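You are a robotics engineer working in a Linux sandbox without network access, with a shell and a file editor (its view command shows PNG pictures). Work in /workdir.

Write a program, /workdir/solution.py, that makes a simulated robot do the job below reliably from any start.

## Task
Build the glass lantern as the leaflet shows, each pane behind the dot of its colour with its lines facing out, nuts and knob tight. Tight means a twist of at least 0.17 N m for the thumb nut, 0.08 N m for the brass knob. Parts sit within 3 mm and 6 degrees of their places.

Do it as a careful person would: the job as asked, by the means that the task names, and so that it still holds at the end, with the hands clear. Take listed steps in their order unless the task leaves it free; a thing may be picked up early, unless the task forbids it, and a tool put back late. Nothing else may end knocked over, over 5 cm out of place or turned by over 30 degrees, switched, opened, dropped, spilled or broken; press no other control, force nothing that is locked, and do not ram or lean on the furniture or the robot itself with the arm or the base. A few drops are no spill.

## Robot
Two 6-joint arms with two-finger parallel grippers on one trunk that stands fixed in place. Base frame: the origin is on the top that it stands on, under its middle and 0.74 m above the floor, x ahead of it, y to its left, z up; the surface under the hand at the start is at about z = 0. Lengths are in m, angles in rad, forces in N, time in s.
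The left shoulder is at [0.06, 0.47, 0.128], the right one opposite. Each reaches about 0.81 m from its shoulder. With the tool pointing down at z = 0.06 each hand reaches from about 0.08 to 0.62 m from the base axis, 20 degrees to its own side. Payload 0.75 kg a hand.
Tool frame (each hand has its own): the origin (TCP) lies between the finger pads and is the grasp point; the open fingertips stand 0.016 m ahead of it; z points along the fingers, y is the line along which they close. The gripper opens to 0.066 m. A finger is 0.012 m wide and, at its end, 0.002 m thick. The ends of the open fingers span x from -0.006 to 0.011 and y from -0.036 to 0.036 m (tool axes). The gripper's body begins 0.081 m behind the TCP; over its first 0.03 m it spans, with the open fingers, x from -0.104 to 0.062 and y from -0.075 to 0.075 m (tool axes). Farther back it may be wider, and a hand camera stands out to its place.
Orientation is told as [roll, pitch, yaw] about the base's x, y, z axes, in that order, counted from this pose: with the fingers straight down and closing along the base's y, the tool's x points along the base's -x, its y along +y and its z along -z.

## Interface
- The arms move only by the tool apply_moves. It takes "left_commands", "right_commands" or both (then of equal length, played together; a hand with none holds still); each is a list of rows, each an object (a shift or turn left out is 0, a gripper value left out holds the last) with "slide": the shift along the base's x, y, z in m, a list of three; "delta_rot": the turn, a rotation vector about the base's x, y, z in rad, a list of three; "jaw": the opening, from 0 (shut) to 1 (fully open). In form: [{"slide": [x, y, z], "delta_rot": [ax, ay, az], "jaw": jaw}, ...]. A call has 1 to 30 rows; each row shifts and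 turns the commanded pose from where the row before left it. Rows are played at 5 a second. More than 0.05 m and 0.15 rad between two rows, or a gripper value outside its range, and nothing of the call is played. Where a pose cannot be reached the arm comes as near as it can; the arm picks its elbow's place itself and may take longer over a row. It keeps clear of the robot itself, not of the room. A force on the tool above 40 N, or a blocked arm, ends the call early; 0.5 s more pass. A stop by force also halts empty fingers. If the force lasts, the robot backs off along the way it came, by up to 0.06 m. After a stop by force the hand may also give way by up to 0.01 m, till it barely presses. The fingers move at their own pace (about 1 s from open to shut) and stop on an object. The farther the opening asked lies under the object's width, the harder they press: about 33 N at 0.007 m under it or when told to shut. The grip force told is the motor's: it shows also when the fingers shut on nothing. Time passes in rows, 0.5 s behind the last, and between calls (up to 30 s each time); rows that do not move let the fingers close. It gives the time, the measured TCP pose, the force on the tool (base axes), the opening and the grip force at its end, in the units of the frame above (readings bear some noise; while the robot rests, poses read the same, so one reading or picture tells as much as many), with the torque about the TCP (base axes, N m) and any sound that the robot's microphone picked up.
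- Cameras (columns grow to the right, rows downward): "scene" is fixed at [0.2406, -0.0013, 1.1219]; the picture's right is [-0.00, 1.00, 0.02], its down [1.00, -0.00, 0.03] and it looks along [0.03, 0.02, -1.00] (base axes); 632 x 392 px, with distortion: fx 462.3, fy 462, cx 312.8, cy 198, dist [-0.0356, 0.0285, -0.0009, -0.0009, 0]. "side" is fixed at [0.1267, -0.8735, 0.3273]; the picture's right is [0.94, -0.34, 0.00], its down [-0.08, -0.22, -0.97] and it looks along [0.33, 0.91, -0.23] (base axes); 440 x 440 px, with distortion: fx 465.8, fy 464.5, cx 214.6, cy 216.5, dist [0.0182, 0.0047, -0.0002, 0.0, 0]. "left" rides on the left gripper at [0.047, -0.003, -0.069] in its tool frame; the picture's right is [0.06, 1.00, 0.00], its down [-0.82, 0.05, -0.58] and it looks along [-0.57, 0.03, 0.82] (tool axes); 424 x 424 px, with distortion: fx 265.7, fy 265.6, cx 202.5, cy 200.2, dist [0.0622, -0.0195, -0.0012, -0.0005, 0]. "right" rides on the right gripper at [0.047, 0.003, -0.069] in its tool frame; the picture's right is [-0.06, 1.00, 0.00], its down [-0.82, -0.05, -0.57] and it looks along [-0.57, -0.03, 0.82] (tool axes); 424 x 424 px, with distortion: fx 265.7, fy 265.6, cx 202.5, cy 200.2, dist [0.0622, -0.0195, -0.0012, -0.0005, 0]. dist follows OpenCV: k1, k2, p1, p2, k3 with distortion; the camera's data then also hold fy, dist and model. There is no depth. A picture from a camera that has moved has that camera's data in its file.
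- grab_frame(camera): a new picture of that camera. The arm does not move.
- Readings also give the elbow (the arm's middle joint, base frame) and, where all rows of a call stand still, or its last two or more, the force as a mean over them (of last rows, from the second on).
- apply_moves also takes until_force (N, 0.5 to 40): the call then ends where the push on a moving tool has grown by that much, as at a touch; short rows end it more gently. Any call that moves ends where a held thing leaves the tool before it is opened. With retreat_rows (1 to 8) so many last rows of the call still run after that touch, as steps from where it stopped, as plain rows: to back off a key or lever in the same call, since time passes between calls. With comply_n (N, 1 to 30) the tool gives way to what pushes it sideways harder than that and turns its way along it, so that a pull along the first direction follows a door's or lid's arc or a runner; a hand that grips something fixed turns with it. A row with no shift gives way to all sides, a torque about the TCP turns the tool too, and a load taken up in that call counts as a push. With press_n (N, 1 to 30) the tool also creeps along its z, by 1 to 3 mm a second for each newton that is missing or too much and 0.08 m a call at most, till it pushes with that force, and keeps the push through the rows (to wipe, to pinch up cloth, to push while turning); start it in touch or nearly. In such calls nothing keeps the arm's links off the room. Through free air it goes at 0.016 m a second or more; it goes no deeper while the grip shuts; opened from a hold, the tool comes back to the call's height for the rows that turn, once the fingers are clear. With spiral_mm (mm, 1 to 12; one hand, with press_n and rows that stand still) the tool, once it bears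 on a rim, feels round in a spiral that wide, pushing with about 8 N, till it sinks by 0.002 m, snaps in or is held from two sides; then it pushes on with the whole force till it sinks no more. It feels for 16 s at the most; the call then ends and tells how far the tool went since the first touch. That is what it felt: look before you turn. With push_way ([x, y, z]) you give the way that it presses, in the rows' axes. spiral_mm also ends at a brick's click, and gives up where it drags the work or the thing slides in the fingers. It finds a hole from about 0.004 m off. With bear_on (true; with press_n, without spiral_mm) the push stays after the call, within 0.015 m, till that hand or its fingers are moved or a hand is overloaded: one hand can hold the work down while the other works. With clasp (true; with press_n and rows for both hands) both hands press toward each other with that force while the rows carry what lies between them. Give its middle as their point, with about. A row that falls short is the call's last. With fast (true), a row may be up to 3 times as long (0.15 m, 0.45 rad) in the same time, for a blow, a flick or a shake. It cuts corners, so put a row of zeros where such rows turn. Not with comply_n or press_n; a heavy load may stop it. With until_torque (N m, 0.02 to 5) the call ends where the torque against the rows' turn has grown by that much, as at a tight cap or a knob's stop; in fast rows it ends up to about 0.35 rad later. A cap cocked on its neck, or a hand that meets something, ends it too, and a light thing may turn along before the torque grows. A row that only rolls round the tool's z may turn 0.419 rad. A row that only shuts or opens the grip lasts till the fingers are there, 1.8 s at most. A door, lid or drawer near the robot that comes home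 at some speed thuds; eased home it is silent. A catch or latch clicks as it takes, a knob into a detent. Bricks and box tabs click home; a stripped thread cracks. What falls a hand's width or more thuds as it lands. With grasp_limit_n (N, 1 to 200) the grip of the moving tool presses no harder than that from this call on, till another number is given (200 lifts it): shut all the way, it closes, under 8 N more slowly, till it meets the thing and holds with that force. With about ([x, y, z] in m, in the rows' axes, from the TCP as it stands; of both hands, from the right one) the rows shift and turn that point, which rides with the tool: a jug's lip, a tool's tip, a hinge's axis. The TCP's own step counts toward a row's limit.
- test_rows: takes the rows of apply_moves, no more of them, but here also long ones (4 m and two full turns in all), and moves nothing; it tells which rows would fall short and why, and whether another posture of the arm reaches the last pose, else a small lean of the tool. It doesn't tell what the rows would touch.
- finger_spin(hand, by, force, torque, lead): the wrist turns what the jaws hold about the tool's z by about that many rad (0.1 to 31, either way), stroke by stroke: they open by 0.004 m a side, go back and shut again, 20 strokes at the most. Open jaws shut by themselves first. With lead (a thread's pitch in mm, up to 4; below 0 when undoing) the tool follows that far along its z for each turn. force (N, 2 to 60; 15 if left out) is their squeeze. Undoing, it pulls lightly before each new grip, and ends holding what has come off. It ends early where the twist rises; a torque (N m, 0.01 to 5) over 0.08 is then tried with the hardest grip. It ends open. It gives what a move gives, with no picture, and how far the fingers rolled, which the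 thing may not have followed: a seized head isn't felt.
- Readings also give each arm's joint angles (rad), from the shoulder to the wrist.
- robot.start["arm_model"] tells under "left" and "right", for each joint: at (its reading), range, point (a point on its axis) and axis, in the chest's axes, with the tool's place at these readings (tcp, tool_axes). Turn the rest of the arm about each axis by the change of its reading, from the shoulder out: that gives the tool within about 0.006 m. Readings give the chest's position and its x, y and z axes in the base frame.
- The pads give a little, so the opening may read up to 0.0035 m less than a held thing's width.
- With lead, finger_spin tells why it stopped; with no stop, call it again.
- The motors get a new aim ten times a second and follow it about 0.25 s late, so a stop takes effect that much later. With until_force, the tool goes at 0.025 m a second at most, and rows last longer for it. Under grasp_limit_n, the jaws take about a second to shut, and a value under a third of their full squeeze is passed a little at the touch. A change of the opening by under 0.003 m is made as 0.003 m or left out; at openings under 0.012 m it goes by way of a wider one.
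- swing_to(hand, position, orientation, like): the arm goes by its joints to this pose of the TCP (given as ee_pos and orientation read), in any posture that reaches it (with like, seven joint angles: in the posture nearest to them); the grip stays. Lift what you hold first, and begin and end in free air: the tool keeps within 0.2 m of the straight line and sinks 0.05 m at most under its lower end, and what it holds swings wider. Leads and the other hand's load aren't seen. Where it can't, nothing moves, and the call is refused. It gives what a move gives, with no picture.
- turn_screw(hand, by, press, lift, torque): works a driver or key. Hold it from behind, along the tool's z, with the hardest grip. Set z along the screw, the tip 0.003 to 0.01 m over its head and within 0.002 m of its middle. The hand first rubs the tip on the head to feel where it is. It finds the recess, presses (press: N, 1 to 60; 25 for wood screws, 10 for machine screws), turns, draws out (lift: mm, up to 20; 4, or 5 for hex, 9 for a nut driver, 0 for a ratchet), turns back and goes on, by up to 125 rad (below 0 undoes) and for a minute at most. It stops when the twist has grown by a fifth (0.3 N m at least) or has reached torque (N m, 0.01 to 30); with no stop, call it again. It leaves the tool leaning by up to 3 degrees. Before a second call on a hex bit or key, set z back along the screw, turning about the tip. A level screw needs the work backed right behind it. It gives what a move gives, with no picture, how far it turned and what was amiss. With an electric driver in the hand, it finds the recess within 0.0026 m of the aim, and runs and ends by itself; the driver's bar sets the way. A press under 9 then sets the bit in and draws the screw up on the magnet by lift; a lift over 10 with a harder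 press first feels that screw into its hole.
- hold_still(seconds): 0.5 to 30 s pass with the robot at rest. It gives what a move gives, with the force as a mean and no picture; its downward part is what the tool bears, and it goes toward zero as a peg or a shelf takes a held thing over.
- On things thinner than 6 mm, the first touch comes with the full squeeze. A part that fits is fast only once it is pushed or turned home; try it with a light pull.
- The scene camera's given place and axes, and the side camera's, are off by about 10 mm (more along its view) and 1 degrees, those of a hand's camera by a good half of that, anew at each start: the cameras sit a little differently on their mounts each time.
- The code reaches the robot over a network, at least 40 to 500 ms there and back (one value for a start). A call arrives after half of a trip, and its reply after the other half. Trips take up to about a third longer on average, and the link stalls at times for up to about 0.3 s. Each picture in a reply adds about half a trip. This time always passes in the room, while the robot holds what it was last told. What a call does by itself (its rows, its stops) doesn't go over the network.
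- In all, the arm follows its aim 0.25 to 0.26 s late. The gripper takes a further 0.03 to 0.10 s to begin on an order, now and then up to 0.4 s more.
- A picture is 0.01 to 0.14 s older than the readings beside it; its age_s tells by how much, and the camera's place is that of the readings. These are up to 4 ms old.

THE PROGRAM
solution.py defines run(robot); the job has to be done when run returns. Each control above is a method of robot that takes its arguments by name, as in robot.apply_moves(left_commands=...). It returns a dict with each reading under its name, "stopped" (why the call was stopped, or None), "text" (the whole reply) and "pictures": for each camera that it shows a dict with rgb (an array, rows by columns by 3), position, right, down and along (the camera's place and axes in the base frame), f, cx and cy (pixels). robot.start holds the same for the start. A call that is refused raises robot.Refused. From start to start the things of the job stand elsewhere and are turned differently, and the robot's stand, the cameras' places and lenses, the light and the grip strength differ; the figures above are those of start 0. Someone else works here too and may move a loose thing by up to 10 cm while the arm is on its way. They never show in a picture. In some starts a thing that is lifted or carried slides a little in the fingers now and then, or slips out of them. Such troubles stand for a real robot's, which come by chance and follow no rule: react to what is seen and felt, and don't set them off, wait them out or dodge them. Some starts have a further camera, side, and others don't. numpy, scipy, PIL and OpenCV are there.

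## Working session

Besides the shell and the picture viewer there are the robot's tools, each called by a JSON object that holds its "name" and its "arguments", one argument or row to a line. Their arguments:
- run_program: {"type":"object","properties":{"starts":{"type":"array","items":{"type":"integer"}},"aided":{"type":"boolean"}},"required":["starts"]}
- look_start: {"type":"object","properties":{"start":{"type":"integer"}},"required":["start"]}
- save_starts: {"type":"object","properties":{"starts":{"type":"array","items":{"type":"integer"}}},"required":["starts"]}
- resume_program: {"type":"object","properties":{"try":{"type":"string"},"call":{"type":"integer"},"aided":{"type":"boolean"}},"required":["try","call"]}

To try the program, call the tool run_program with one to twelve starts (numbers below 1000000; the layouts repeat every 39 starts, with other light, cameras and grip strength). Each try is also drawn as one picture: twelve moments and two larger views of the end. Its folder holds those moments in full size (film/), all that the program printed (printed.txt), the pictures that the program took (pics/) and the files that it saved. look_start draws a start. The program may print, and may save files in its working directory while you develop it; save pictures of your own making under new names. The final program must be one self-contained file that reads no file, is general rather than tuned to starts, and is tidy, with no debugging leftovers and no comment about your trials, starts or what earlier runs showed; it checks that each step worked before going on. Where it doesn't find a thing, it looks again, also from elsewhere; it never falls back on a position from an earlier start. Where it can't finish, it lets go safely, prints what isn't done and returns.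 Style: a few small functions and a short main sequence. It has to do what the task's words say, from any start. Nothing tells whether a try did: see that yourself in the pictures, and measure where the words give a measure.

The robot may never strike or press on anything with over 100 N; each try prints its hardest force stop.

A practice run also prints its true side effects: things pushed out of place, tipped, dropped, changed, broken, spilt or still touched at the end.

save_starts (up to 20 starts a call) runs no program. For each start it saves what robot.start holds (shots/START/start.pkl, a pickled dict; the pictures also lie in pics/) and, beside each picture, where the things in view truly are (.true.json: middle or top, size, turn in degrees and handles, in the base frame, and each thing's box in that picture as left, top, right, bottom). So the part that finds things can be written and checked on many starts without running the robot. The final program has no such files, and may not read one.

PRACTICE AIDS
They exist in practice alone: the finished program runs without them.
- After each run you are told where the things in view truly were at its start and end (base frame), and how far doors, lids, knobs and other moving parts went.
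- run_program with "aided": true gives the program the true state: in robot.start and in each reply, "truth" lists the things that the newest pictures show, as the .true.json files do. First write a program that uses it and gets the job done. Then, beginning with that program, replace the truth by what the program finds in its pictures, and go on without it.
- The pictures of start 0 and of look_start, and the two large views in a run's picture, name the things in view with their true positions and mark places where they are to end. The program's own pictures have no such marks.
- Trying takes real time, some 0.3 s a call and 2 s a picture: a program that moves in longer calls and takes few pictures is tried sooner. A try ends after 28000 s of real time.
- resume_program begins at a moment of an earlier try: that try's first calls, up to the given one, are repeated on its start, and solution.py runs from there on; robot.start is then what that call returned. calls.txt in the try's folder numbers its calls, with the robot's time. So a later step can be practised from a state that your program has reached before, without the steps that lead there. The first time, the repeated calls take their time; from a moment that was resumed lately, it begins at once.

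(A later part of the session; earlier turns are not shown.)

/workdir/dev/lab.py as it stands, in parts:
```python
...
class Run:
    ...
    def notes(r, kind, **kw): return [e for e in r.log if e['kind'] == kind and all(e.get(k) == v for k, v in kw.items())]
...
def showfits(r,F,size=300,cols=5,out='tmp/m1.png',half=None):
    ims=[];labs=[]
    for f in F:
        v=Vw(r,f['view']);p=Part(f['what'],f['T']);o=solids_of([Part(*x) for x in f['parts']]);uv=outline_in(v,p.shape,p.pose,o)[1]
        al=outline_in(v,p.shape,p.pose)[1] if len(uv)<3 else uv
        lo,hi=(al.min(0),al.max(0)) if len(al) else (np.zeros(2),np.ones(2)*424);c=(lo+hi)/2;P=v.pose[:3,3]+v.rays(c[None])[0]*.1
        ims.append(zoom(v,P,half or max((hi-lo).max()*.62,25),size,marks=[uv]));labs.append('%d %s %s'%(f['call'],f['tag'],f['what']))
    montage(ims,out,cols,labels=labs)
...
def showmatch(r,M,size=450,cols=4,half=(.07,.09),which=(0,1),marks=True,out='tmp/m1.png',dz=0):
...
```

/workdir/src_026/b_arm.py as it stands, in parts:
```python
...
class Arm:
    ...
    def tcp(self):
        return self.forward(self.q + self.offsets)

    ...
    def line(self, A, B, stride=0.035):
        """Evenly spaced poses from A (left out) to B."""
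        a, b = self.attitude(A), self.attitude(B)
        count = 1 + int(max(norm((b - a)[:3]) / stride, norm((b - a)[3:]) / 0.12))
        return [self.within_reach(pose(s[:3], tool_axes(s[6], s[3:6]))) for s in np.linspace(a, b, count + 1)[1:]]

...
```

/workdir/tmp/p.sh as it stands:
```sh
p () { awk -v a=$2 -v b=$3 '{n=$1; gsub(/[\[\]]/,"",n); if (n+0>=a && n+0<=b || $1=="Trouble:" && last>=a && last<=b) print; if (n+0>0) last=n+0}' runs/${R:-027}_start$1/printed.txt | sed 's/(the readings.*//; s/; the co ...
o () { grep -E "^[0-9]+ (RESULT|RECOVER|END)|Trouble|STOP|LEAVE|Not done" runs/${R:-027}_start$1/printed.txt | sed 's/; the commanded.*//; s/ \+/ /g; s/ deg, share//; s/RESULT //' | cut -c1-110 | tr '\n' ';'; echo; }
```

```bash
cd /workdir; s=80; grep -E " roll |TIGHT|STOP|grip (nut|knob|cap)|Trouble|CAUGHT|----|RESULT|RECOVER|LINED" runs/028_start$s/printed.txt | awk '/---- cap/{f=1} f' | sed 's/(the readings.*//; s/; the commanded.*//; s/ \+/ /g; s/ -0\.0\b/ 0/g; s/ 0\.0\b/ 0/g; s/apply_moves stopped in//; s/opening//; s/torque//; s/moved//' | cut -c1-110 | head -150
```

```text
1226 ---- cap
 1236 grip cap  0.0500 off -0.9 0 -0.6 
 1245 LINED probe [0. 0.] off [ 0.41 -0.54 3.39] turn 0 tilt [0.2 0. ] [1.7 8.5 5.2]
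1252 RESULT cap [-0.4 -1.1 -0.5] 0 deg, share 0.95
1252 ---- knob
 1260 grip knob  0.0240 off 0.7 0.4 2.7 
 1273 LINED probe [0. 0.] off [-0.31 -0.63 1.69] turn 0 tilt [ 0. -0.8] [ 7.3 16.2 6.3]
 1278 roll 5.40 did 5.39  [-0.6 -0.6 -1.9]  0.05 [0.2 1.4 6.4] 0.024
 1285 CAUGHT False [-1. -0.5 2.8]
 1287 roll -5.39 did -5.39  [-0.6 0.6 1. ]  -0.03 [3.7 8.9 3.2] 0.024
 1296 LINED probe [0. 0.] off [ 0.71 -0.31 -1.59] turn 0 tilt [-0.2 -0.2] [ 5.2 14.8 4.4]
 1301 roll 5.40 did 5.40  [-0.8 -1.8 -6.9]  0.04 [1.6 5.6 5.7] 0.024
 1304 CAUGHT True [ 0.8 1. -2. ]
 1316 grip knob  0.0238 off -0.8 -2.3 0.7 h -0.5
 1318 roll 5.40 did 5.39  [-2.2 -0.6 -9. ]  0.09 [ 3.5 9.4 26. ] 0.0238
 1334 grip knob  0.0238 off 1.1 -1.5 -0.6 h -0.8
 1336 roll 5.40 did 5.39  [-4. 1. -9.8]  0.03 [-0.4 4.9 21. ] 0.0238
 1346 grip knob  0.0238 off -0.7 -1.3 0.3 h -1.5
 [1347] STOP  row 11 (right hand): the force on the tool passed its limit at 40 N 
 1347 roll 5.40 did 1.31  [-2.3 0.1 -7.5]  -0.05 [-3.5 -7.8 -0.8] 0.0238
 1348 roll 0.00 did -0.00  [ 0.1 -0.1 -2.6]  0.01 [ 4.5 11.9 32.6] 0.0238
 [1360] STOP  row 3 (right hand): the force on the tool passed its limit at 40 N 
 1360 TIGHT False turned 0.183  -0.03 [-0.6 -2.1 -0.6]
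 1375 grip knob  0.0235 off 0 -1.3 -1.4 h -0.5
 1377 roll 5.40 did 5.39  [-3.1 0.3 -9.4]  0.06 [ 0.9 3. 23.6] 0.0238
 1390 grip knob  0.0238 off -0.2 -1.7 0.5 h 1.3
 1392 roll 5.40 did 5.39  [ -3.1 0.5 -11.1]  0.06 [ 3.2 10. 26.5] 0.0238
 1402 grip knob  0.0238 off 0.5 -2.0 -2.7 h -2.0
 1404 roll 5.40 did 5.40  [-3.7 0.4 -9.1]  0.06 [ 0.5 -0.2 20.5] 0.0238
 1420 grip knob  0.0000 off -0.9 -0.6 -4.8 h 2.4
Trouble: the fingers missed the knob
1420 RECOVER
1493 ---- knob
 1504 grip knob  0.0000 off 1.3 -1.3 -0.8 h 7.3
Trouble: the fingers missed the knob
1504 RECOVER
1577 ---- knob
 1588 grip knob  0.0000 off 0.9 -1.1 -2.8 h 8.7
Trouble: the fingers missed the knob
1588 RECOVER
1661 ---- knob
 1672 grip knob  0.0238 off 0.1 -0.9 3.6 h 4.8
 1674 roll 5.40 did 5.38  [-0.7 -1.1 -6.4]  0.14 [ 0.7 0.5 21.8] 0.0238
 1681 grip knob  0.0238 off 0.9 -0.3 1.0 h 0.6
 [1682] STOP  row 26 (right hand): the  grew by the amount asked
 1682 roll 5.40 did 3.17  [ -2.5 -2.2 -17.2]  -0.06 [ -5.5 -10.1 -0.5] 0.0219
 [1683] STOP  row 3 (right hand): the force on the tool passed its limit at 40 N 
 1683 roll 0.00 did -0.00  [-0. 0. -0.2]  0.00 [-0.8 -3.6 0.2] 0.0219
 1695 TIGHT False turned 0.189  0.07 [-0.5 -0.3 -0.6]
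 1711 grip knob  0.0238 off -0.7 -0.2 2.3 h 0.6
 [1712] STOP  row 24 (right hand): the held thing left the tool
 1712 roll 5.40 did 3.07  [ 4.3 2.8 -0.9]  0.02 [-1. -3.5 -2.5] 0
 [1713] STOP  row 3 (right hand): the force on the tool passed its limit at 40 N 
 1713 roll 0.00 did -0.01  [ 1.8 1.9 -1.5]  -0.03 [-3.4 -4.9 -3.5] 0
 1725 TIGHT False turned 0.206  0.05 [1.5 2.9 1.1]
 1741 grip knob  0.0238 off -0.6 0.8 3.0 h 1.1
 [1742] STOP  row 26 (right hand): the held thing left the tool
 1742 roll 5.40 did 3.34  [11. -0.2 -3.3]  -0.02 [-1.1 -3.7 -1.9] 0
 [1743] STOP  row 4 (right hand): the force on the tool passed its limit at 40 N 
 1743 roll 0.00 did 0.00  [ 3. 1.7 -1.9]  0.02 [-1.9 -5.5 -3.1] 0
 1755 TIGHT False turned 0.203  0.03 [0.6 0.3 3.1]
 1771 grip knob  0.0235 off 1.1 -1.4 1.6 h 4.5
 1773 roll 5.40 did 5.38  [ -1. -1.8 -20.4]  0.22 [ 5.8 13.3 19. ] 0.0216
 1789 grip knob  0.0235 off -0.3 -0.4 3.0 h 0.5
 [1790] STOP  row 6 (right hand): the  grew by the amount asked
 1790 roll 5.40 did 0.54  [-0.8 -0.9 -7.3]  -0.08 [-0.3 0.6 -0.9] 0.0216
 [1791] STOP  row 3 (right hand): the force on the tool passed its limit at 40 N 
 1791 roll 0.00 did -0.00  [-0. -0. -0.]  -0.03 [ 0.5 0.6 -0.1] 0.0216
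 1803 TIGHT False turned 0.174  0.07 [ 0.3 -0.6 0.7]
 1815 grip knob  0.0238 off -0.2 -0.2 0.4 h 0.5
 [1816] STOP  row 4 (right hand): the force on the tool passed its limit at 40 N 
 1816 roll 5.40 did 0.04  [-0.5 -0.5 -1.6]  -0.08 [ -5. -10.3 -1.3] 0.0238
 [1817] STOP  row 4 (right hand): the force on the tool passed its limit at 40 N 
 1817 roll 0.00 did -0.01  [ 0.1 0. -0.1]  0.00 [-1.2 0.3 0.1] 0.0238
 1829 TIGHT False turned 0.195  0.06 [-0.4 -1.7 1. ]
 1835 grip knob  0.0238 off 0 0.7 0.3 h 0.6
 [1836] STOP  row 4 (right hand): the force on the tool passed its limit at 40 N 
 1836 roll 5.40 did 0.03  [-1.2 0. -3.2]  -0.08 [ -5. -10.7 -1.7] 0.0235
 1837 roll 0.00 did -0.00  [ 0.1 -0.5 -0.8]  -0.06 [ 1.6 9.8 32.5] 0.0235
 1839 TIGHT True turned 0.024  0.18 [ 1.1 4.3 29.7]
1844 RESULT knob [0.4 0.2 0.4] 0 deg, share 0.82
```

```bash
cd /workdir; cat dev/lab.py; . tmp/p.sh; export R=028; W=130 p 80 1240 1336
```

```text
import pickle, glob, numpy as np, cv2, sys
import solution as s
from solution import *
from tools import *
np.set_printoptions(precision=4, suppress=True, linewidth=170)
MM = np.array([1e3, 1e3, 1e3, 57.3, 57.3, 57.3])
class Run:
    def __init__(r, d):
        G = pickle.load(open(glob.glob(f'runs/{d}*/log.pkl')[0] if not d.endswith('.pkl') else d, 'rb')) if 'start' not in d else pickle.load(open(f'runs/{d}/log.pkl','rb'))
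        r.log = G['log']; r.start = G['start']; r.replies = {n: (name, kw, q) for n, name, kw, q in G['replies']}
    def picture(r, call):
        p = dict(list(r.replies[call][2]['pictures'].values())[0]); p['rgb'] = cv2.imdecode(p['rgb'], 1); return p
    def notes(r, kind, **kw): return [e for e in r.log if e['kind'] == kind and all(e.get(k) == v for k, v in kw.items())]
def canvas(v, sc=2, gamma=.7):
    return cv2.resize((255 * (v.image[..., ::-1].clip(0,255) / 255.) ** gamma).astype(np.uint8), None, fx=sc, fy=sc, interpolation=cv2.INTER_CUBIC)
def dots(im, uv, sc=2, col=(0, 255, 0), r=.9):
    for p in uv:
        if np.all(np.abs(p) < 2000): cv2.circle(im, tuple(int(x) for x in ((p + .5) * sc - .5) * 16), int(16*r), col, -1, cv2.LINE_AA, 4)
    return im
def overlay(v, shape, T, sc=2, im=None, col=(0,255,0)):
    return dots(canvas(v, sc) if im is None else im, outline_in(v, shape, T)[1], sc, col)
def zoom(v, centre, half, size=400, gamma=.7, marks=()):
    c = v.project(np.array(centre)); k = size / (2 * half)
    A = np.array([[k, 0, size / 2 - k * c[0]], [0, k, size / 2 - k * c[1]]])
    im = cv2.warpAffine((255 * (v.image[..., ::-1].clip(0,255) / 255.) ** gamma).astype(np.uint8), A, (size, size), flags=cv2.INTER_CUBIC)
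    for uv, col in zip(marks, [(0,255,0),(255,0,255),(255,255,0)]):
        for p in uv @ A[:, :2].T + A[:, 2]:
            if np.all(np.abs(p) < 2000): cv2.circle(im, tuple(int(x) for x in p * 16), 18, col, -1, cv2.LINE_AA, 4)
    return im
def Vw(r,e):
    v=View(r.picture(e['call']));v.pose=e['pose'];v.blinds=fingers(inv(e['pose'])@e['tcp'],e['opening']);return v
def showfits(r,F,size=300,cols=5,out='tmp/m1.png',half=None):
    ims=[];labs=[]
    for f in F:
        v=Vw(r,f['view']);p=Part(f['what'],f['T']);o=solids_of([Part(*x) for x in f['parts']]);uv=outline_in(v,p.shape,p.pose,o)[1]
        al=outline_in(v,p.shape,p.pose)[1] if len(uv)<3 else uv
        lo,hi=(al.min(0),al.max(0)) if len(al) else (np.zeros(2),np.ones(2)*424);c=(lo+hi)/2;P=v.pose[:3,3]+v.rays(c[None])[0]*.1
        ims.append(zoom(v,P,half or max((hi-lo).max()*.62,25),size,marks=[uv]));labs.append('%d %s %s'%(f['call'],f['tag'],f['what']))
    montage(ims,out,cols,labels=labs)
def survey_views(r):
    cal=r.notes('cal')[0]
    class R: start=r.start
    b=Bench(R)
    for a,(o,m,br) in zip(b.arms,cal['cal']): a.offsets,a.mount,a.bracket=o,m,br
    b.base=Part('base',cal['base']); b.parts.append(b.base)
    V={}
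    for e in r.notes('view'):
        v=View(r.picture(e['call'])); a=b.arms[e['side']=='right']; v.told=v.pose; v.arm=a; v.raw=e['pose']
        tcp=a.forward(a.joints(v.told@inv(a.bracket))+a.offsets); v.pose=tcp@a.mount; v.blinds=fingers(tcp,e['opening']); v.call=e['call']
        V.setdefault(e['tag'],[]).append(v)
    return b,V
def pair(r,m):
    V=[]
    for e,P,B in zip(m['views'],m['poses'],m['blinds']):
        v=View(r.picture(e['call'])); v.pose=P; v.blinds=[]
        for pl in B: b=copy.copy(FINGER); b.planes=pl; v.blinds.append(b)
        V.append(v)
    return V
def partsof(m,key='after'):
    P=[]
    for k,T,st in m[key]:
        p=Part(k,T); p.seated=st
        if k=='base': p.shape=Shape(rods_outline,*SHAPES['base'].solids)
        P.append(p)
    return P
def showmatch(r,M,size=450,cols=4,half=(.07,.09),which=(0,1),marks=True,out='tmp/m1.png',dz=0):
    ims=[];labs=[]
    for m in M:
        P=partsof(m); part=P[m['index']]; c=carry(m['seat'],(m['entry']+dz)*Z)
        for i,v in enumerate(pair(r,m)):
            if i not in which: continue
            U=[outline_in(v,p.shape,p.pose,solids_of(q for q in P if q is not p))[1] for p in [part]+[p for p in P if p.seated and p is not part and p.kind in('base','post','ring','cap')]]
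            ims.append(zoom(v,c,min(212,half[i]*265/norm(v.pose[:3,3]-c)),size,marks=[U[0],np.vstack(U[1:])] if marks else [])); labs.append('%d %s %s'%(m['call'],m['tag'],m['name']))
    montage(ims,out,cols,labels=labs)
 1240 WATCH left d 0.250 dip 0.29 skew -0.75 along 1.00 lean 0.91 (3.4s)
 1242 M hover 0.87/179 L 0.84/289 off 0.2 0.6 25.0 0 tilt -0.4 0.1 | part -0.1 0 0.3
 1245 M line_up 0.86/181 L 0.89/255 off 0.4 -0.5 8.2 0 tilt 0.2 0 | part 0 0 0.1
 1245 LINED probe [0. 0.] off [ 0.41 -0.54 3.39] turn 0 tilt [0.2 0. ] [1.7 8.5 5.2]
 1248 M lower 0.95/176 L 0.92/220 off 0.2 -1.1 -0.7 0 tilt -0.2 -0.1 | part -0.1 -0.2 0.1
 1252 M leave 0.95/211 L 0.93/294 off -0.4 -1.1 -0.5 0 tilt 0 0 | part 0.5 -0.1 -1.0
1252 RESULT cap [-0.4 -1.1 -0.5] 0 deg, share 0.95
1252 ---- knob
 1252 plan knob right cost 0.18 lean 0.00 q5 0.07 -> 0.04 (0.1s)
 1255 standing/take knob 0.68 n[50] 0 -0.5 1.8 0 0 0
 1257 standing/close_in knob 0.64 n[50] 0.3 -0.1 -0.5 0 0 0
 1259 standing/close_in knob 0.69 n[54] -0.3 -0.3 0.7 0 0 0
 1260 grip knob opening 0.0240 off 0.7 0.4 2.7 
 1262 held/take knob 0.86 n[27] 0.3 -0.1 -1.1 0.2 -0.5 0
 1265 WATCH left d 0.281 dip 0.30 skew -1.00 along -0.99 lean 0.76 (3.9s)
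 1267 M hover 0.80/80 L 0.92/546 off 0.6 0.1 22.2 0 tilt -0.7 0.2 | part -0.2 -0.1 -0.1
 1270 M line_up 0.86/78 L 0.92/547 off 0.8 0.7 14.4 0 tilt -0.1 0.1 | part -0.1 0.1 0.1
 1273 M line_up 0.89/77 L 0.91/529 off -0.3 -0.6 9.7 0 tilt 0 -0.8 | part 0.3 -0.1 0
 1273 LINED probe [0. 0.] off [-0.31 -0.63 1.69] turn 0 tilt [ 0. -0.8] [ 7.3 16.2 6.3]
 1276 M start_thread 0.81/76 L 0.90/526 off 0.1 -0.2 6.4 0 tilt 0.3 -0.8 | part -0.1 -0.1 0.1
 1278 roll 5.40 did 5.39 moved [-0.6 -0.6 -1.9] torque 0.05 [0.2 1.4 6.4] 0.024
 1281 M is_caught 0.87/64 L 0.89/540 off -0.3 0.2 5.8 0 tilt -0.9 -2.0 | part 0.1 0 1.4
 1284 M is_caught 0.86/67 L 0.77/572 off -0.2 0.9 10.8 0 tilt -0.9 -1.7 | part 0.1 0 -0.1
 1285 CAUGHT False [-1. -0.5 2.8]
 1287 roll -5.39 did -5.39 moved [-0.6 0.6 1. ] torque -0.03 [3.7 8.9 3.2] 0.024
 1290 M line_up 0.69/78 L 0.89/546 off 0.5 -0.7 6.8 0 tilt -0.4 0.1 | part -0.2 0.1 0.4
 1293 M line_up 0.76/80 L 0.87/561 off 1.0 -0.5 6.3 0 tilt 0.2 -0.3 | part 0 0 0
 1296 M line_up 0.82/78 L 0.87/575 off 0.7 -0.3 6.4 0 tilt -0.2 -0.2 | part 0.2 -0.3 -0.1
 1296 LINED probe [0. 0.] off [ 0.71 -0.31 -1.59] turn 0 tilt [-0.2 -0.2] [ 5.2 14.8 4.4]
 1299 M start_thread 0.76/79 L 0.83/560 off 0.8 -0.6 4.9 0 tilt -0.1 -0.4 | part -0.2 0.2 -0.1
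 1301 roll 5.40 did 5.40 moved [-0.8 -1.8 -6.9] torque 0.04 [1.6 5.6 5.7] 0.024
 1304 M is_caught 0.91/54 L 0.75/543 off 0.8 1.0 -2.0 0 tilt -0.8 -1.2 | part 0.1 0.3 0.5
 1304 CAUGHT True [ 0.8 1. -2. ]
 1309 M close_in 0.36/123 L 0.69/548 off 1.5 2.3 -2.3 0 tilt 0 0 | part 0.8 -0.8 -1.0
 1312 M close_in 0.29/139 L 0.71/551 off 0.1 -0.3 -0.4 0 tilt 0 0 | part 1.0 0.6 1.4
 1315 M close_in 0.42/138 L 0.70/549 off -0.1 0.3 -0.5 0 tilt 0 0 | part 1.1 -0.3 -0.4
 1316 grip knob opening 0.0238 off -0.8 -2.3 0.7 h -0.5
 1318 roll 5.40 did 5.39 moved [-2.2 -0.6 -9. ] torque 0.09 [ 3.5 9.4 26. ] 0.0238
 1324 M close_in 0.41/140 L 0.72/541 off -1.1 -2.1 -0.3 0 tilt 0 0 | part -0.4 1.2 -0.8
 1327 M close_in 0.40/134 L 0.71/550 off 0.5 0.2 -0.8 0 tilt 0 0 | part 0.1 -0.4 -0.8
 1330 M close_in 0.37/134 L 0.70/562 off -0.1 -1.0 -0.9 0 tilt 0 0 | part 0.1 0.4 -0.8
 1333 M close_in 0.38/139 L 0.70/561 off 0.1 0.3 -0.8 0 tilt 0 0 | part -0.4 0.1 -0.7
 1334 grip knob opening 0.0238 off 1.1 -1.5 -0.6 h -0.8
 1336 roll 5.40 did 5.39 moved [-4. 1. -9.8] torque 0.03 [-0.4 4.9 21. ] 0.0238
```

```bash
cd /workdir; cat > tmp/a.py <<'E'
from dev.lab import *
r=Run('028_start80')
M=[m for m in r.notes('match') if m['call'] in (1273,1276,1281,1284,1290,1299,1304,1309,1324,1343,1419,1844)]
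print([m['call'] for m in r.notes('match') if m['call']>1330])
showmatch(r,M,380,4,half=(.05,.05),which=(1,),dz=-.005)
E
./py tmp/a.py
```

```text
[1333, 1342, 1345, 1365, 1368, 1371, 1374, 1383, 1386, 1389, 1398, 1401, 1410, 1413, 1416, 1419, 1497, 1500, 1503, 1581, 1584, 1587, 1665, 1668, 1671, 1680, 1701, 1704, 1707, 1710, 1731, 1734, 1737, 1740, 1761, 1764, 1767, 1770, 1779, 1782, 1785, 1788, 1808, 1811, 1814, 1834, 1844]
```

View /workdir/tmp/m1.png

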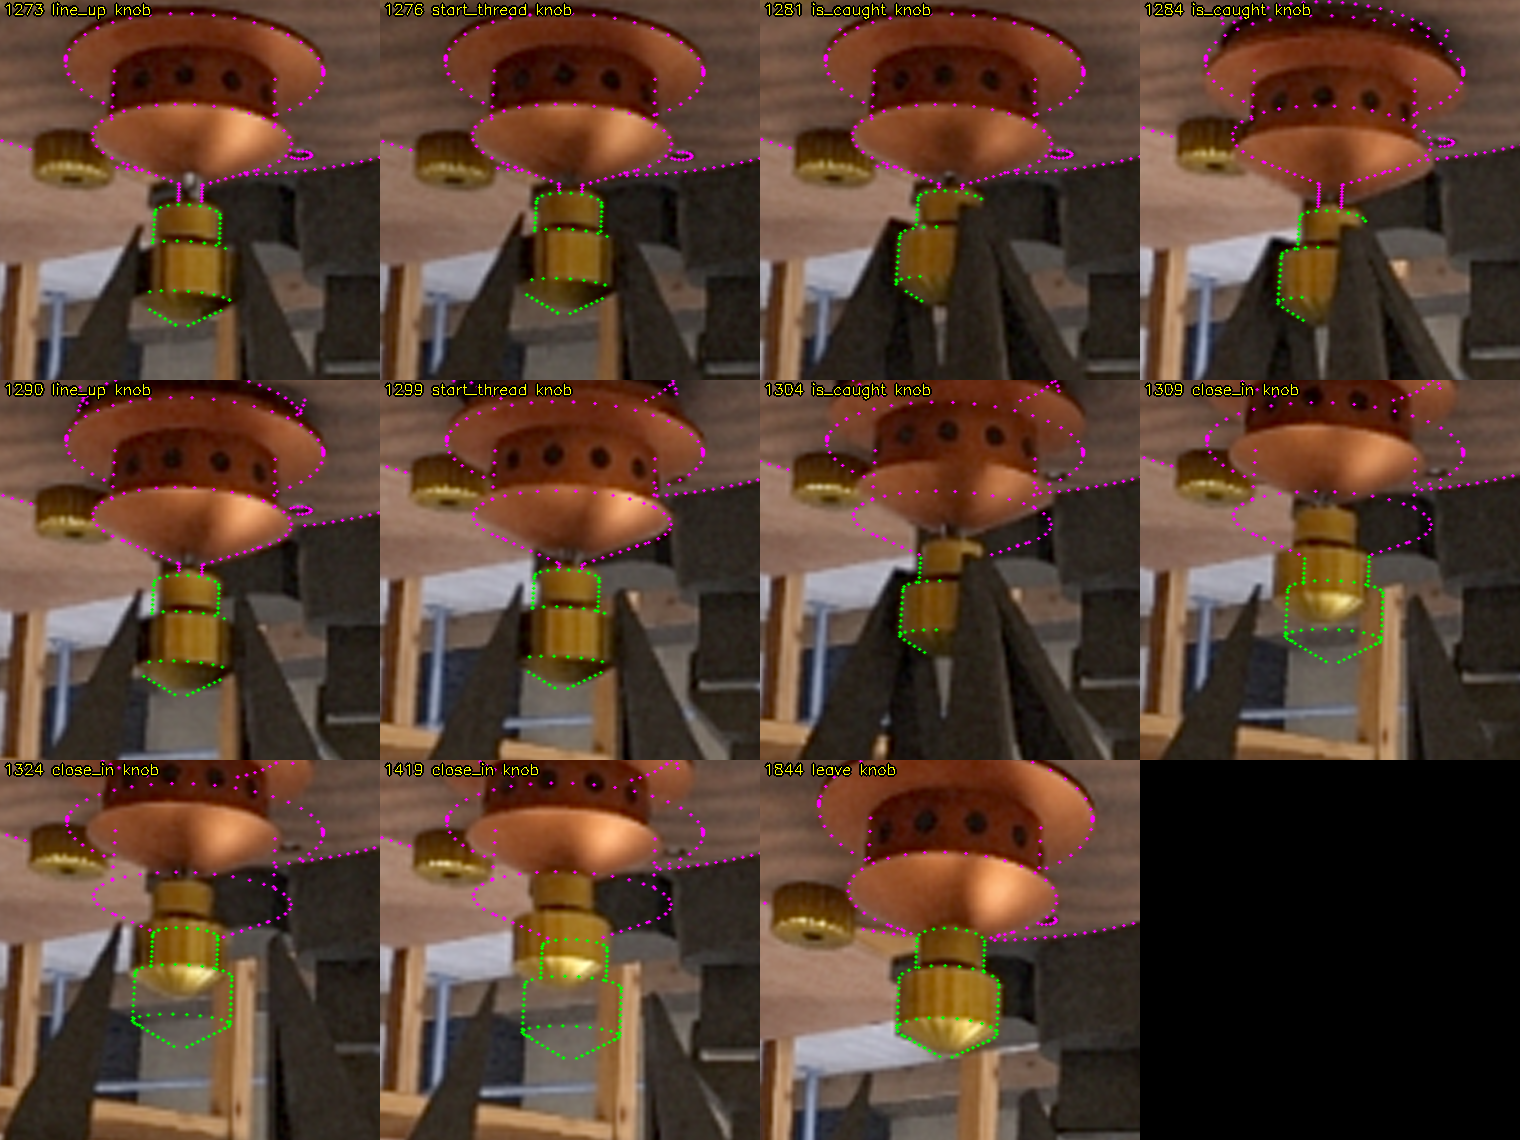

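```bash
cd /workdir; ls runs | tr '\n' ' '; for d in runs/025_*; do echo == $d; awk '/---- knob/{f=1} f' $d/printed.txt | grep -E "roll|TIGHT|STOP|stroke|turn" | sed 's/(the readings.*//; s/; the commanded.*//; s/ \+/ /g' | cut -c1-120 | head -34; done
```

```text
003_start0 004_start0 004_start1 004_start2 004_start3 005_start0 005_start5 006_start0 007_start0 007_start5 007_start6 008_start0 009_start0 009_start16 009_start25 009_start6 010_start0 011_start20 012_start0 012_start20 012_start41 013_start20 014_start20 015_start7 016_start42 016_start7 017_start7 018_start7 019_start7 020_start7 021_start1 021_start10 021_start16 021_start2 021_start25 021_start27 021_start34 021_start4 022_start7 023_start22 023_start24 023_start7 024_start2 024_start25 024_start4 024_start7 025_start4 026_start43 026_start48 026_start56 026_start66 026_start67 026_start75 026_start76 026_start80 027_start48 027_start56 027_start66 027_start75 028_start43 028_start48 028_start67 028_start75 028_start76 028_start80 == runs/025_start4
```

```bash
cd /workdir; for d in runs/025_* runs/024_* runs/023_*; do echo == $d $(grep -c knob $d/printed.txt); done; grep -n knob runs/025_start4/printed.txt | head -3; tail -75 runs/025_start4/printed.txt | sed 's/(the readings.*//; s/; the commanded.*//; s/ \+/ /g' | cut -c1-150
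```

```text
== runs/025_start4 0
== runs/024_start2 4
== runs/024_start25 49
== runs/024_start4 4
== runs/024_start7 3
== runs/023_start22 1
== runs/023_start24 1
== runs/023_start7 1
0.19554173266933417 0.02 2.512436903968566 0.0 every row is in reach
0.14809938040753182 0.035 -0.508484836332697 -0.48 every row is in reach
0.11248032019187615 0.11 0.21360255402795802 -0.48 every row is in reach
0.1809585833085564 0.02 -0.26041181890835174 -0.12 every row is in reach
0.15454785580150654 0.035 -1.8364266070191622 -0.12 right hand would fall short: row 4 (row 4: the arm would meet the robot's body; short by 0.017 m a
0.16950417574652 0.035 1.3318076410146 -0.36 every row is in reach
0.11000864365039961 0.06 -1.177705901281607 0.0 right hand would fall short: row 4 (row 4: the arm would meet the robot's body; short by 0.058 m and 0
0.14505063638128338 0.02 -1.5459196559404287 -0.36 right hand would fall short: row 4 (row 4: the arm would meet the robot's body; short by 0.012 m an
```

```bash
cd /workdir; awk '/---- knob/{f=1} f' runs/024_start25/printed.txt | grep -v " fit " | sed 's/(the readings.*//; s/; the commanded.*//; s/ \+/ /g' | cut -c1-150 | head -60
```

```text
843 ---- knob
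 843 plan knob right cost 0.14 lean 0.00 q5 0.11 -> -0.06 (0.1s)
 857 LINED probe [0. 0.] off [0.33 0.63 1.74] turn 0.0 tilt [-2.2 1. ] [ 7.9 19.9 4.8]
 860 twist 5.400 did 5.412 tcp [ 1. -0.9 33.8] torque [0.32, -0.18, 0.04] [ -7.2 -17.5 -8.1] 0.0239
 870 twist 5.400 did 5.409 tcp [-0.6 0.9 27.4] torque [0.25, -0.14, 0.06] [ -6.8 -15.3 0.8] 0.0239
 882 twist 5.400 did 5.409 tcp [-0.2 3.4 28.8] torque [-0.1, -0.11, 0.03] [-4.4 -9.5 -0.2] 0.0239
 896 twist 5.400 did 5.409 tcp [-2.1 -1.4 24.4] torque [0.19, -0.11, 0.02] [ -5.2 -13.4 -0.5] 0.0238
 908 twist 5.400 did 5.409 tcp [ 0.1 -0.1 25.5] torque [0.25, -0.04, 0.09] [ -5.2 -13.1 -0.2] 0.0239
 920 twist 5.400 did 5.399 tcp [ 0.2 0.8 30.4] torque [0.23, -0.08, 0.07] [ -7.9 -16.5 -1.3] 0.0239
 932 twist 5.400 did 5.406 tcp [-0.1 3.9 27.2] torque [0.3, -0.24, 0.04] [ -7.6 -16.4 -0.1] 0.0241
 944 twist 5.400 did 5.410 tcp [-0.2 2. 23.1] torque [0.27, -0.27, 0.05] [ -7.3 -16.3 0.9] 0.0239
 958 twist 5.400 did 5.411 tcp [-2. 2.3 23.8] torque [0.37, -0.29, 0.14] [ -6.1 -13.2 1. ] 0.0239
Trouble: the knob does not get tight
Traceback (most recent call last):
 File "solution.py", line 1566, in persist
 return step(bench, *arguments)
 File "solution.py", line 1721, in install
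 print('%d ----' % CALLS[0], seat.name); _install(bench, seat)
 ~~~~~~~~^^^^^^^^^^^^^
 File "solution.py", line 1549, in install
 (screw_on if seat.torque else insert)(bench, arm, seat)
 ~~~~~~~~~~~~~~~~~~~~~~~~~~~~~~~~~~~~~^^^^^^^^^^^^^^^^^^
 File "solution.py", line 1542, in screw_on
 raise Trouble("the %s does not get tight" % seat.name)
<run_path>.Trouble: the knob does not get tight
 
```

```bash
cd /workdir; cat > tmp/a.py <<'E'
from dev.lab import *
for run in ('028_start80','028_start67','028_start48'):
    r=Run(run); last=0; line=''
    for m in r.notes('match',tag='close_in',what='nut'):
        T=m['after'][m['index']][1]; tcp=m['views'][0]['tcp']; d=(tcp[:3,3]-T[:3,3]-.019*Z)*1e3
        if m['call']>last+3: line+='\n%d %s'%(m['call'],m['views'][0]['side'][0])
        last=m['call']; line+=' | %4.1f %4.1f %4.1f'%tuple(d)
    print(run,'\n'.join(line.split('\n')[:22]))
E
./py tmp/a.py
```

```text
028_start80 
830 l | -0.1 -1.1  1.4
839 l |  0.4 -0.9  1.2
848 l |  1.1 -1.2  1.1
857 l |  0.0 -2.1  2.1 |  0.1 -2.1  3.3 |  0.3 -1.1  1.0
872 l |  0.3 -2.6 10.1 |  1.9 -0.3 -1.0 |  1.8  0.0 -0.7
887 l |  0.6 -1.0  2.3 |  0.8 -0.6 -0.1
930 l | -0.1  0.6  3.8 |  0.1 -1.1  0.8
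942 l | -1.4  0.0  0.0
951 l |  0.1  0.8  9.7 |  0.4  1.3 -5.8 | -0.8 -0.1  0.2
966 l | -0.6  0.3  6.8 | -0.1  0.2 -3.9 |  0.1 -1.7  4.4 | -0.2  0.4 -2.3
984 l | -0.1  0.8  5.5 | -0.8  0.6 -4.0 | -0.0 -0.1  1.2
999 l | -0.8 -0.5  5.9 | -0.8  0.3 -3.3 | -0.7 -0.3 -3.0 | -0.2  0.0 -3.2
1017 l |  1.8 -1.2  8.1 |  1.0  0.1 -1.7 | -0.4  0.1  0.8
1043 l |  0.6 -5.0 -2.3 | -0.2  1.2 -1.9 |  0.2  0.7 -2.0 |  0.4 -0.5 -1.1
1073 l |  0.5 -2.1  1.2 |  0.8 -1.2  0.5
1144 r |  1.2  1.6  3.4 |  0.5  0.2  0.8
1156 r |  0.2  0.0  7.1 |  0.5  0.3 -1.6
1168 r |  1.2  0.0  3.6 |  1.1  0.2  1.0
1180 r |  1.2 -0.2  3.9 |  0.1  0.2 -3.3 |  0.3 -0.4  0.8
1195 r |  1.0  0.2  3.7 |  0.5  1.1 -3.0 |  0.9  0.0  0.3
1210 r |  1.6  0.6  2.9 |  1.8  0.5  0.0
028_start67 
1015 l | -0.2  0.2  6.9 |  0.6  0.1 -0.2
1027 l | -0.3 -0.7  9.4 |  1.4  0.5  1.4
1039 l | -0.5 -0.8  7.5 |  0.2  0.1 -0.4
1051 l |  0.8 -1.1  8.3 | -0.1 -0.2 -2.6 |  0.1  0.1 -0.3
1066 l |  0.2 -0.0  6.8 |  1.3  0.8 -2.1 | -0.1  1.2 -1.4
1081 l | -0.2 -0.1  5.0 |  0.5 -1.0  0.0
1131 l |  0.2 -1.6  9.2 | -0.1 -1.1 -3.7 | -0.3  2.3 -0.4 | -0.3  1.6 -2.5
1149 l | -0.3 -2.7  6.6 | -0.1 -0.5 -2.5 |  0.2 -0.6 -2.6 |  0.0 -0.2  0.2
1167 l | -0.5 -0.6 10.1 | -1.0 -1.8 -3.2 | -0.9  0.1 -1.4
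1182 l |  0.0 -1.2 10.0 |  0.5  0.2 -4.2 | -0.7 -0.5  2.8 |  0.4 -0.9 -5.3
1211 l |  0.2  0.6  0.4
1220 l | -1.0  0.3  4.8 | -0.5  0.3 -4.9 |  0.3  0.4 -1.9
1235 l | -0.6 -0.1  5.6 | -0.0 -0.6 -3.8 |  0.2 -0.9 -1.5
1306 r | -0.7  0.0  3.8 |  0.3  0.3 -1.0
1318 r | -0.2  1.2  2.5 | -0.1  1.0  0.0
1330 r | -0.0  0.6  5.3 |  0.1  1.2 -2.2 | -0.2  0.7  0.5
1345 r |  0.2  0.5  3.0 |  0.8  1.7 -1.6 | -0.1 -0.2 -0.7
1360 r |  0.5  1.5  6.1 |  2.0  0.3  1.4 |  0.2 -0.9 -0.7
1375 r |  0.3 -1.5  4.2 |  0.1  0.9 -0.7
1387 r |  1.0  1.2  3.8 |  0.8 -0.1  0.1
1410 r |  0.2 -1.0 -0.9
028_start48 
900 l | -0.3 -1.9  2.7 | -0.4 -0.5  1.2
911 l |  0.3 -0.5  4.4 | -0.5 -0.6  0.7
922 l |  0.4  0.6  4.2 | -0.4  1.0 -1.3
933 l |  0.1  0.6  4.9 |  0.3  1.2 -1.5
944 l | -0.0 -0.4  6.4 | -0.0  0.9  0.0
955 l | -0.5  0.2  2.6 | -0.3  0.7 -0.6
966 l | -0.9  0.6  3.3 | -0.7  1.3 -2.0 | -0.3  0.8 -0.2
980 l | -0.5 -3.2  5.3 | -0.1 -0.1  0.4
991 l | -0.4  0.1  5.2 | -0.4  1.3 -2.0 | -0.1  0.1 -0.9
1005 l |  0.4 -0.3  3.1 |  0.9  0.8 -1.2
1016 l | -0.3 -0.2  2.3 |  0.0  1.2 -2.4 | -0.5  0.7 -0.9
1042 l |  1.5 -2.8 -4.1 | -0.6  0.1 -5.0 | -0.4  0.8 -3.7 | -0.3  1.1 -3.0
1071 l |  2.3  3.1 -5.9
```

```bash
cd /workdir; . tmp/p.sh; export R=028; W=140 p 76 640 705; echo; W=140 p 75 696 760
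```

```text
 641 M lower 0.84/21 L 0.80/376 off 0.8 0.4 1.0 -0.4 tilt 0.4 -0.5 | part 0.8 0.1 1.6
 645 M leave 0.95/69 L 0.86/726 off 0 0.4 0.5 -0.4 tilt 0 0 | part -0.3 0.3 0.5
645 RESULT orange pane [-0. 0.4 0.5] -0.4 deg, share 0.95
645 ---- yellow pane
 648 _lines/fetch pane 0.72 n[80] -2.0 -1.8 0.2 0 0 0
 648 LINES 0.437 facing 55
 651 _lines/fetch pane 0.77 n[80] 0.3 -1.1 0 0 0 0
 651 LINES 0.006 facing -125
 651 plan pane yellow right cost 0.28 lean 0.00 q5 1.06 -> -0.65 (0.1s)
 653 standing/take pane 0.85 n[70] -1.2 -2.4 0.1 0 0 0
 655 standing/close_in pane 0.98 n[69] 0.4 -0.1 -0.1 0 0 0.1
 657 standing/close_in pane 0.92 n[70] -0.4 0 0.3 0 0 0
 658 grip pane opening 0.0052 off -1.1 0.8 0.6 
 660 held/take pane 0.54 n[53] 3.3 -2.4 5.6 -0.4 -0.1 -0.1
 662 WATCH left d 0.226 dip 0.30 skew -1.01 along 0.37 lean 0.92 (7.6s)
 664 M hover 0.43/116 L 0.84/769 off 0.9 -1.6 128.5 0.9 tilt -0.2 -0.7 | part 1.6 0.7 0.2
 664 held/hover pane 0.44 n[51, 63] 0.1 -0.3 0.4 -0.3 -0.1 0.1
 664 M hover 0.45/114 L 0.85/762 off 0.2 -1.5 128.6 1.0 tilt -0.9 -1.0 | part 0.1 -0.3 -0.3
 667 M line_up 0.40/117 L 0.84/772 off 5.0 -0.7 129.0 0 tilt 3.5 -0.7 | part 0.3 -0.7 0.7
 667 held/line_up pane 0.41 n[53, 64] 0 0 0.1 0 0 0.1
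 667 M line_up 0.37/117 L 0.84/776 off 5.2 -0.6 129.7 0.1 tilt 4.3 -0.5 | part 0 0 0.6
 [668] STOP apply_moves stopped in row 9 (right hand): the force on the tool passed its limit at 40 N 
Trouble: stopped in row 9 (right hand): the force on the tool passed its limit at 40 N 
668 RECOVER
671 ---- yellow pane
 674 WATCH left d 0.227 dip 0.31 skew -1.00 along 0.40 lean 0.92 (7.2s)
 676 M hover 0.41/118 L 0.87/738 off -1.5 -1.1 130.9 0.1 tilt 0.8 0.4 | part -0.2 0.7 -0.9
 676 held/hover pane 0.44 n[55, 63] 0 -0.1 -0.7 0 0 0
 676 M hover 0.43/117 L 0.86/732 off 0.7 -1.0 130.4 0.2 tilt 2.4 0.9 | part -0.8 2.1 0
 [677] STOP apply_moves stopped in row 9 (right hand): the force on the tool passed its limit at 40 N 
Trouble: stopped in row 9 (right hand): the force on the tool passed its limit at 40 N 
677 RECOVER
680 ---- yellow pane
 683 WATCH left d 0.228 dip 0.31 skew -1.00 along 0.40 lean 0.91 (3.6s)
 685 M hover 0.37/119 L 0.88/706 off -6.1 -1.4 129.9 -0.2 tilt -3.4 -1.0 | part 1.7 -4.2 1.2
 685 held/hover pane 0.44 n[52, 62] -4.3 11.2 1.6 7.5 2.9 0
 685 M hover 0.52/114 L 0.84/728 off 6.0 -1.4 131.5 -0.1 tilt 4.1 1.9 | part 0 0 -0.1
 688 M line_up 0.52/114 L 0.85/732 off 12.5 0.7 127.5 1.1 tilt 4.8 -0.1 | part -1.1 2.6 0.7
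 [689] STOP apply_moves stopped in row 7 (right hand): the force on the tool passed its limit at 41 N 
Trouble: stopped in row 7 (right hand): the force on the tool passed its limit at 41 N 
689 RECOVER
692 ---- yellow pane
 695 WATCH left d 0.253 dip 0.31 skew -1.00 along 0.40 lean 0.76 (3.7s)
 697 M hover 0.45/98 L 0.87/798 off 3.1 -1.2 129.0 -0.2 tilt 0.8 0.4 | part -0.7 2.4 -1.1
 697 held/hover pane 0.46 n[36, 62] -0.1 0.2 0 0.1 0 0
 697 M hover 0.46/98 L 0.88/793 off 3.7 -1.2 128.8 -0.2 tilt 1.4 0.6 | part -0.1 0.3 -0.3
 700 M line_up 0.48/99 L 0.88/776 off 5.3 0 122.6 0.2 tilt 3.4 -0.4 | part -0.1 0.4 -1.8
 [701] STOP apply_moves stopped in row 6 (right hand): the force on the tool passed its limit at 40 N 
Trouble: stopped in row 6 (right hand): the force on the tool passed its limit at 40 N 
 704 held/set_down pane 0.65 n[36] 0 -0.7 0.1 -0.3 0 0.1

 696 M lower 0.78/97 L 0.79/652 off 0.1 0.2 -2.5 -0.8 tilt 0.4 0.5 | part -1.1 0.8 0.3
 700 M leave 0.75/203 L 0.77/752 off 0 0.3 -0.6 0.1 tilt 0 0 | part 0.4 -0.5 -2.2
700 RESULT post 6 [ 0. 0.3 -0.6] 0.1 deg, share 0.75
700 ---- blue pane
 703 _lines/fetch pane 0.78 n[75] -0.4 -0.9 -0.5 0 0 0
 703 LINES 0.578 facing 69
 705 _lines/fetch pane 1.00 n[50] 0.9 1.6 -2.4 0 0 0
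 705 LINES 0.083 facing -111
 705 plan pane blue right cost 1.30 lean -0.12 q5 -1.80 -> -1.06 (0.1s)
 707 standing/take pane 0.99 n[71] 0.5 -0.2 -0.4 0 0 0.1
 709 standing/close_in pane 0.80 n[70] 0.2 0.1 0.3 0 0 0.3
 711 standing/close_in pane 0.74 n[69] 0.3 -0.1 0.5 0 0 0.1
 712 grip pane opening 0.0053 off -0.2 -0.4 1.0 
 714 held/take pane 0.66 n[42] 2.4 -0.1 1.4 0.3 -0.7 -0.1
 716 WATCH left d 0.225 dip 0.29 skew -0.99 along 0.25 lean 0.76 (3.3s)
 718 M hover 0.48/109 L 0.69/1211 off 0.9 -2.2 133.2 -0.4 tilt 5.1 -2.0 | part -0.2 0.9 -0.3
 721 M line_up 0.54/102 L 0.73/1035 off 0.3 -0.3 102.8 -0.1 tilt 3.2 0.3 | part -0.4 -0.2 0.9
 721 LINED probe [0. 0.] off [ 0.33 -0.32 1.43] turn -0.1 tilt [3.2 0.3] [-2.9 -9.3 -3.2]
 724 M lower 0.54/90 L 0.74/1003 off 0.8 -0.3 90.8 -0.3 tilt 3.1 0.1 | part 0 0.3 -0.9
 727 M lower 0.49/84 L 0.74/923 off -1.1 -0.2 66.4 -0.2 tilt -0.1 0 | part 0.1 0.3 0.3
 730 M lower 0.46/58 L 0.67/757 off -0.6 5.0 24.1 0.2 tilt 2.5 -1.0 | part 1.0 -0.4 0.2
 730 held/lower pane 0.56 n[15, 40] -12.6 14.2 -5.8 11.8 9.9 0.7
 730 M lower 0.65/57 L 0.67/774 off -19.6 4.9 18.4 1.0 tilt 14.4 9.0 | part 0.2 0.1 0.1
 733 M lower 0.50/64 L 0.67/708 off 0.4 5.0 15.5 0.1 tilt 3.1 -1.2 | part -0.1 -0.6 -0.5
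 736 M lower 0.64/63 L 0.64/706 off 0.3 5.2 15.0 -0.1 tilt 3.3 -0.8 | part -0.4 0.1 0
Trouble: the blue pane sticks
737 RECOVER
741 ---- blue pane
 744 WATCH left d 0.226 dip 0.30 skew -0.99 along 0.27 lean 0.76 (3.6s)
 746 M hover 0.42/110 L 0.72/1304 off 3.3 -4.9 129.6 0.6 tilt 10.9 -4.3 | part 1.3 -0.9 -3.4
 746 held/hover pane 0.44 n[49, 87] -5.9 7.1 0.4 1.6 1.3 0.4
 746 M hover 0.57/135 L 0.69/1357 off -5.9 -4.3 130.1 0.9 tilt 12.6 -3.0 | part 0.3 0.3 -0.1
 749 M line_up 0.49/117 L 0.71/1202 off -0.8 -0.2 115.6 0.5 tilt 10.8 -3.5 | part -0.2 0 1.8
 752 M line_up 0.53/116 L 0.72/1203 off -3.6 -1.1 115.7 0.8 tilt 11.2 -3.4 | part -0.2 0.3 0.9
 755 M line_up 0.48/117 L 0.68/1201 off -4.7 2.9 115.6 0.9 tilt 11.6 -4.4 | part 1.2 0.8 0.4
 758 M line_up 0.54/116 L 0.70/1218 off -5.5 -1.5 115.3 1.1 tilt 12.1 -2.3 | part -1.4 1.8 0.1
```

```bash
cd /workdir; cat > tmp/a.py <<'E'
from dev.lab import *
r=Run('028_start76')
M=[m for m in r.notes('match') if m['call'] in (664,667)]
showmatch(r,[M[0],M[2]],500,4,half=(.14,.12),dz=.03,out='tmp/m1.png')
F=[f for f in r.notes('fit') if f['call'] in (653,655,657,660)]
showfits(r,F,500,4,'tmp/m2.png',half=212)
a=cv2.imread('tmp/m1.png');b=cv2.imread('tmp/m2.png');cv2.imwrite('tmp/m1.png',np.vstack([b,a]))
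E
./py tmp/a.py
```

```text
(no output)
```

View /workdir/tmp/m1.png

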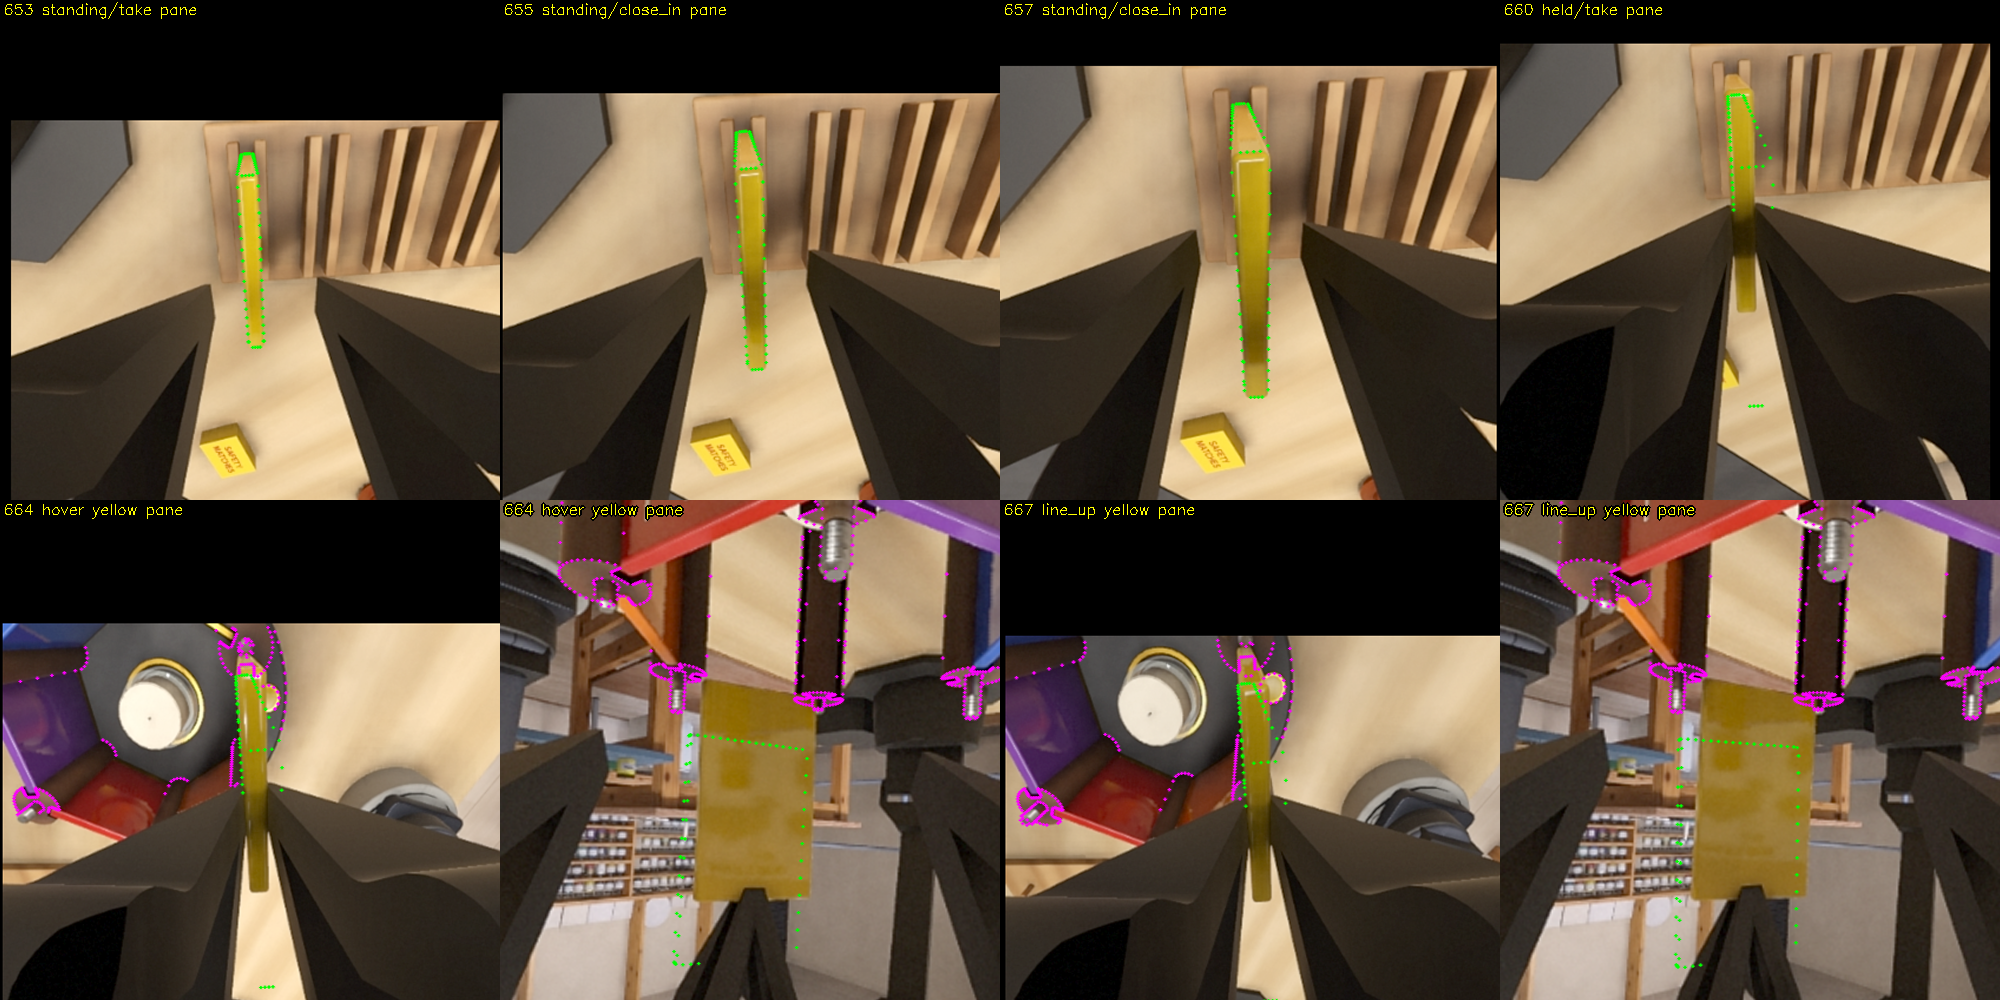

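```bash
cd /workdir; cat > tmp/a.py <<'E'
from dev.lab import *
r=Run('028_start75')
M=[m for m in r.notes('match') if m['call'] in (718,721,724,727,730,736)]
showmatch(r,[M[i] for i in (0,1,2,3,4,6)],400,4,half=(.10,.10),dz=.0,out='tmp/m1.png')
F=[f for f in r.notes('fit') if f['call'] in (707,709,711,714)]
showfits(r,F,400,4,'tmp/m2.png',half=170)
a=cv2.imread('tmp/m1.png');b=cv2.imread('tmp/m2.png');cv2.imwrite('tmp/m1.png',np.vstack([b,a]))
E
./py tmp/a.py
```

```text
(no output)
```

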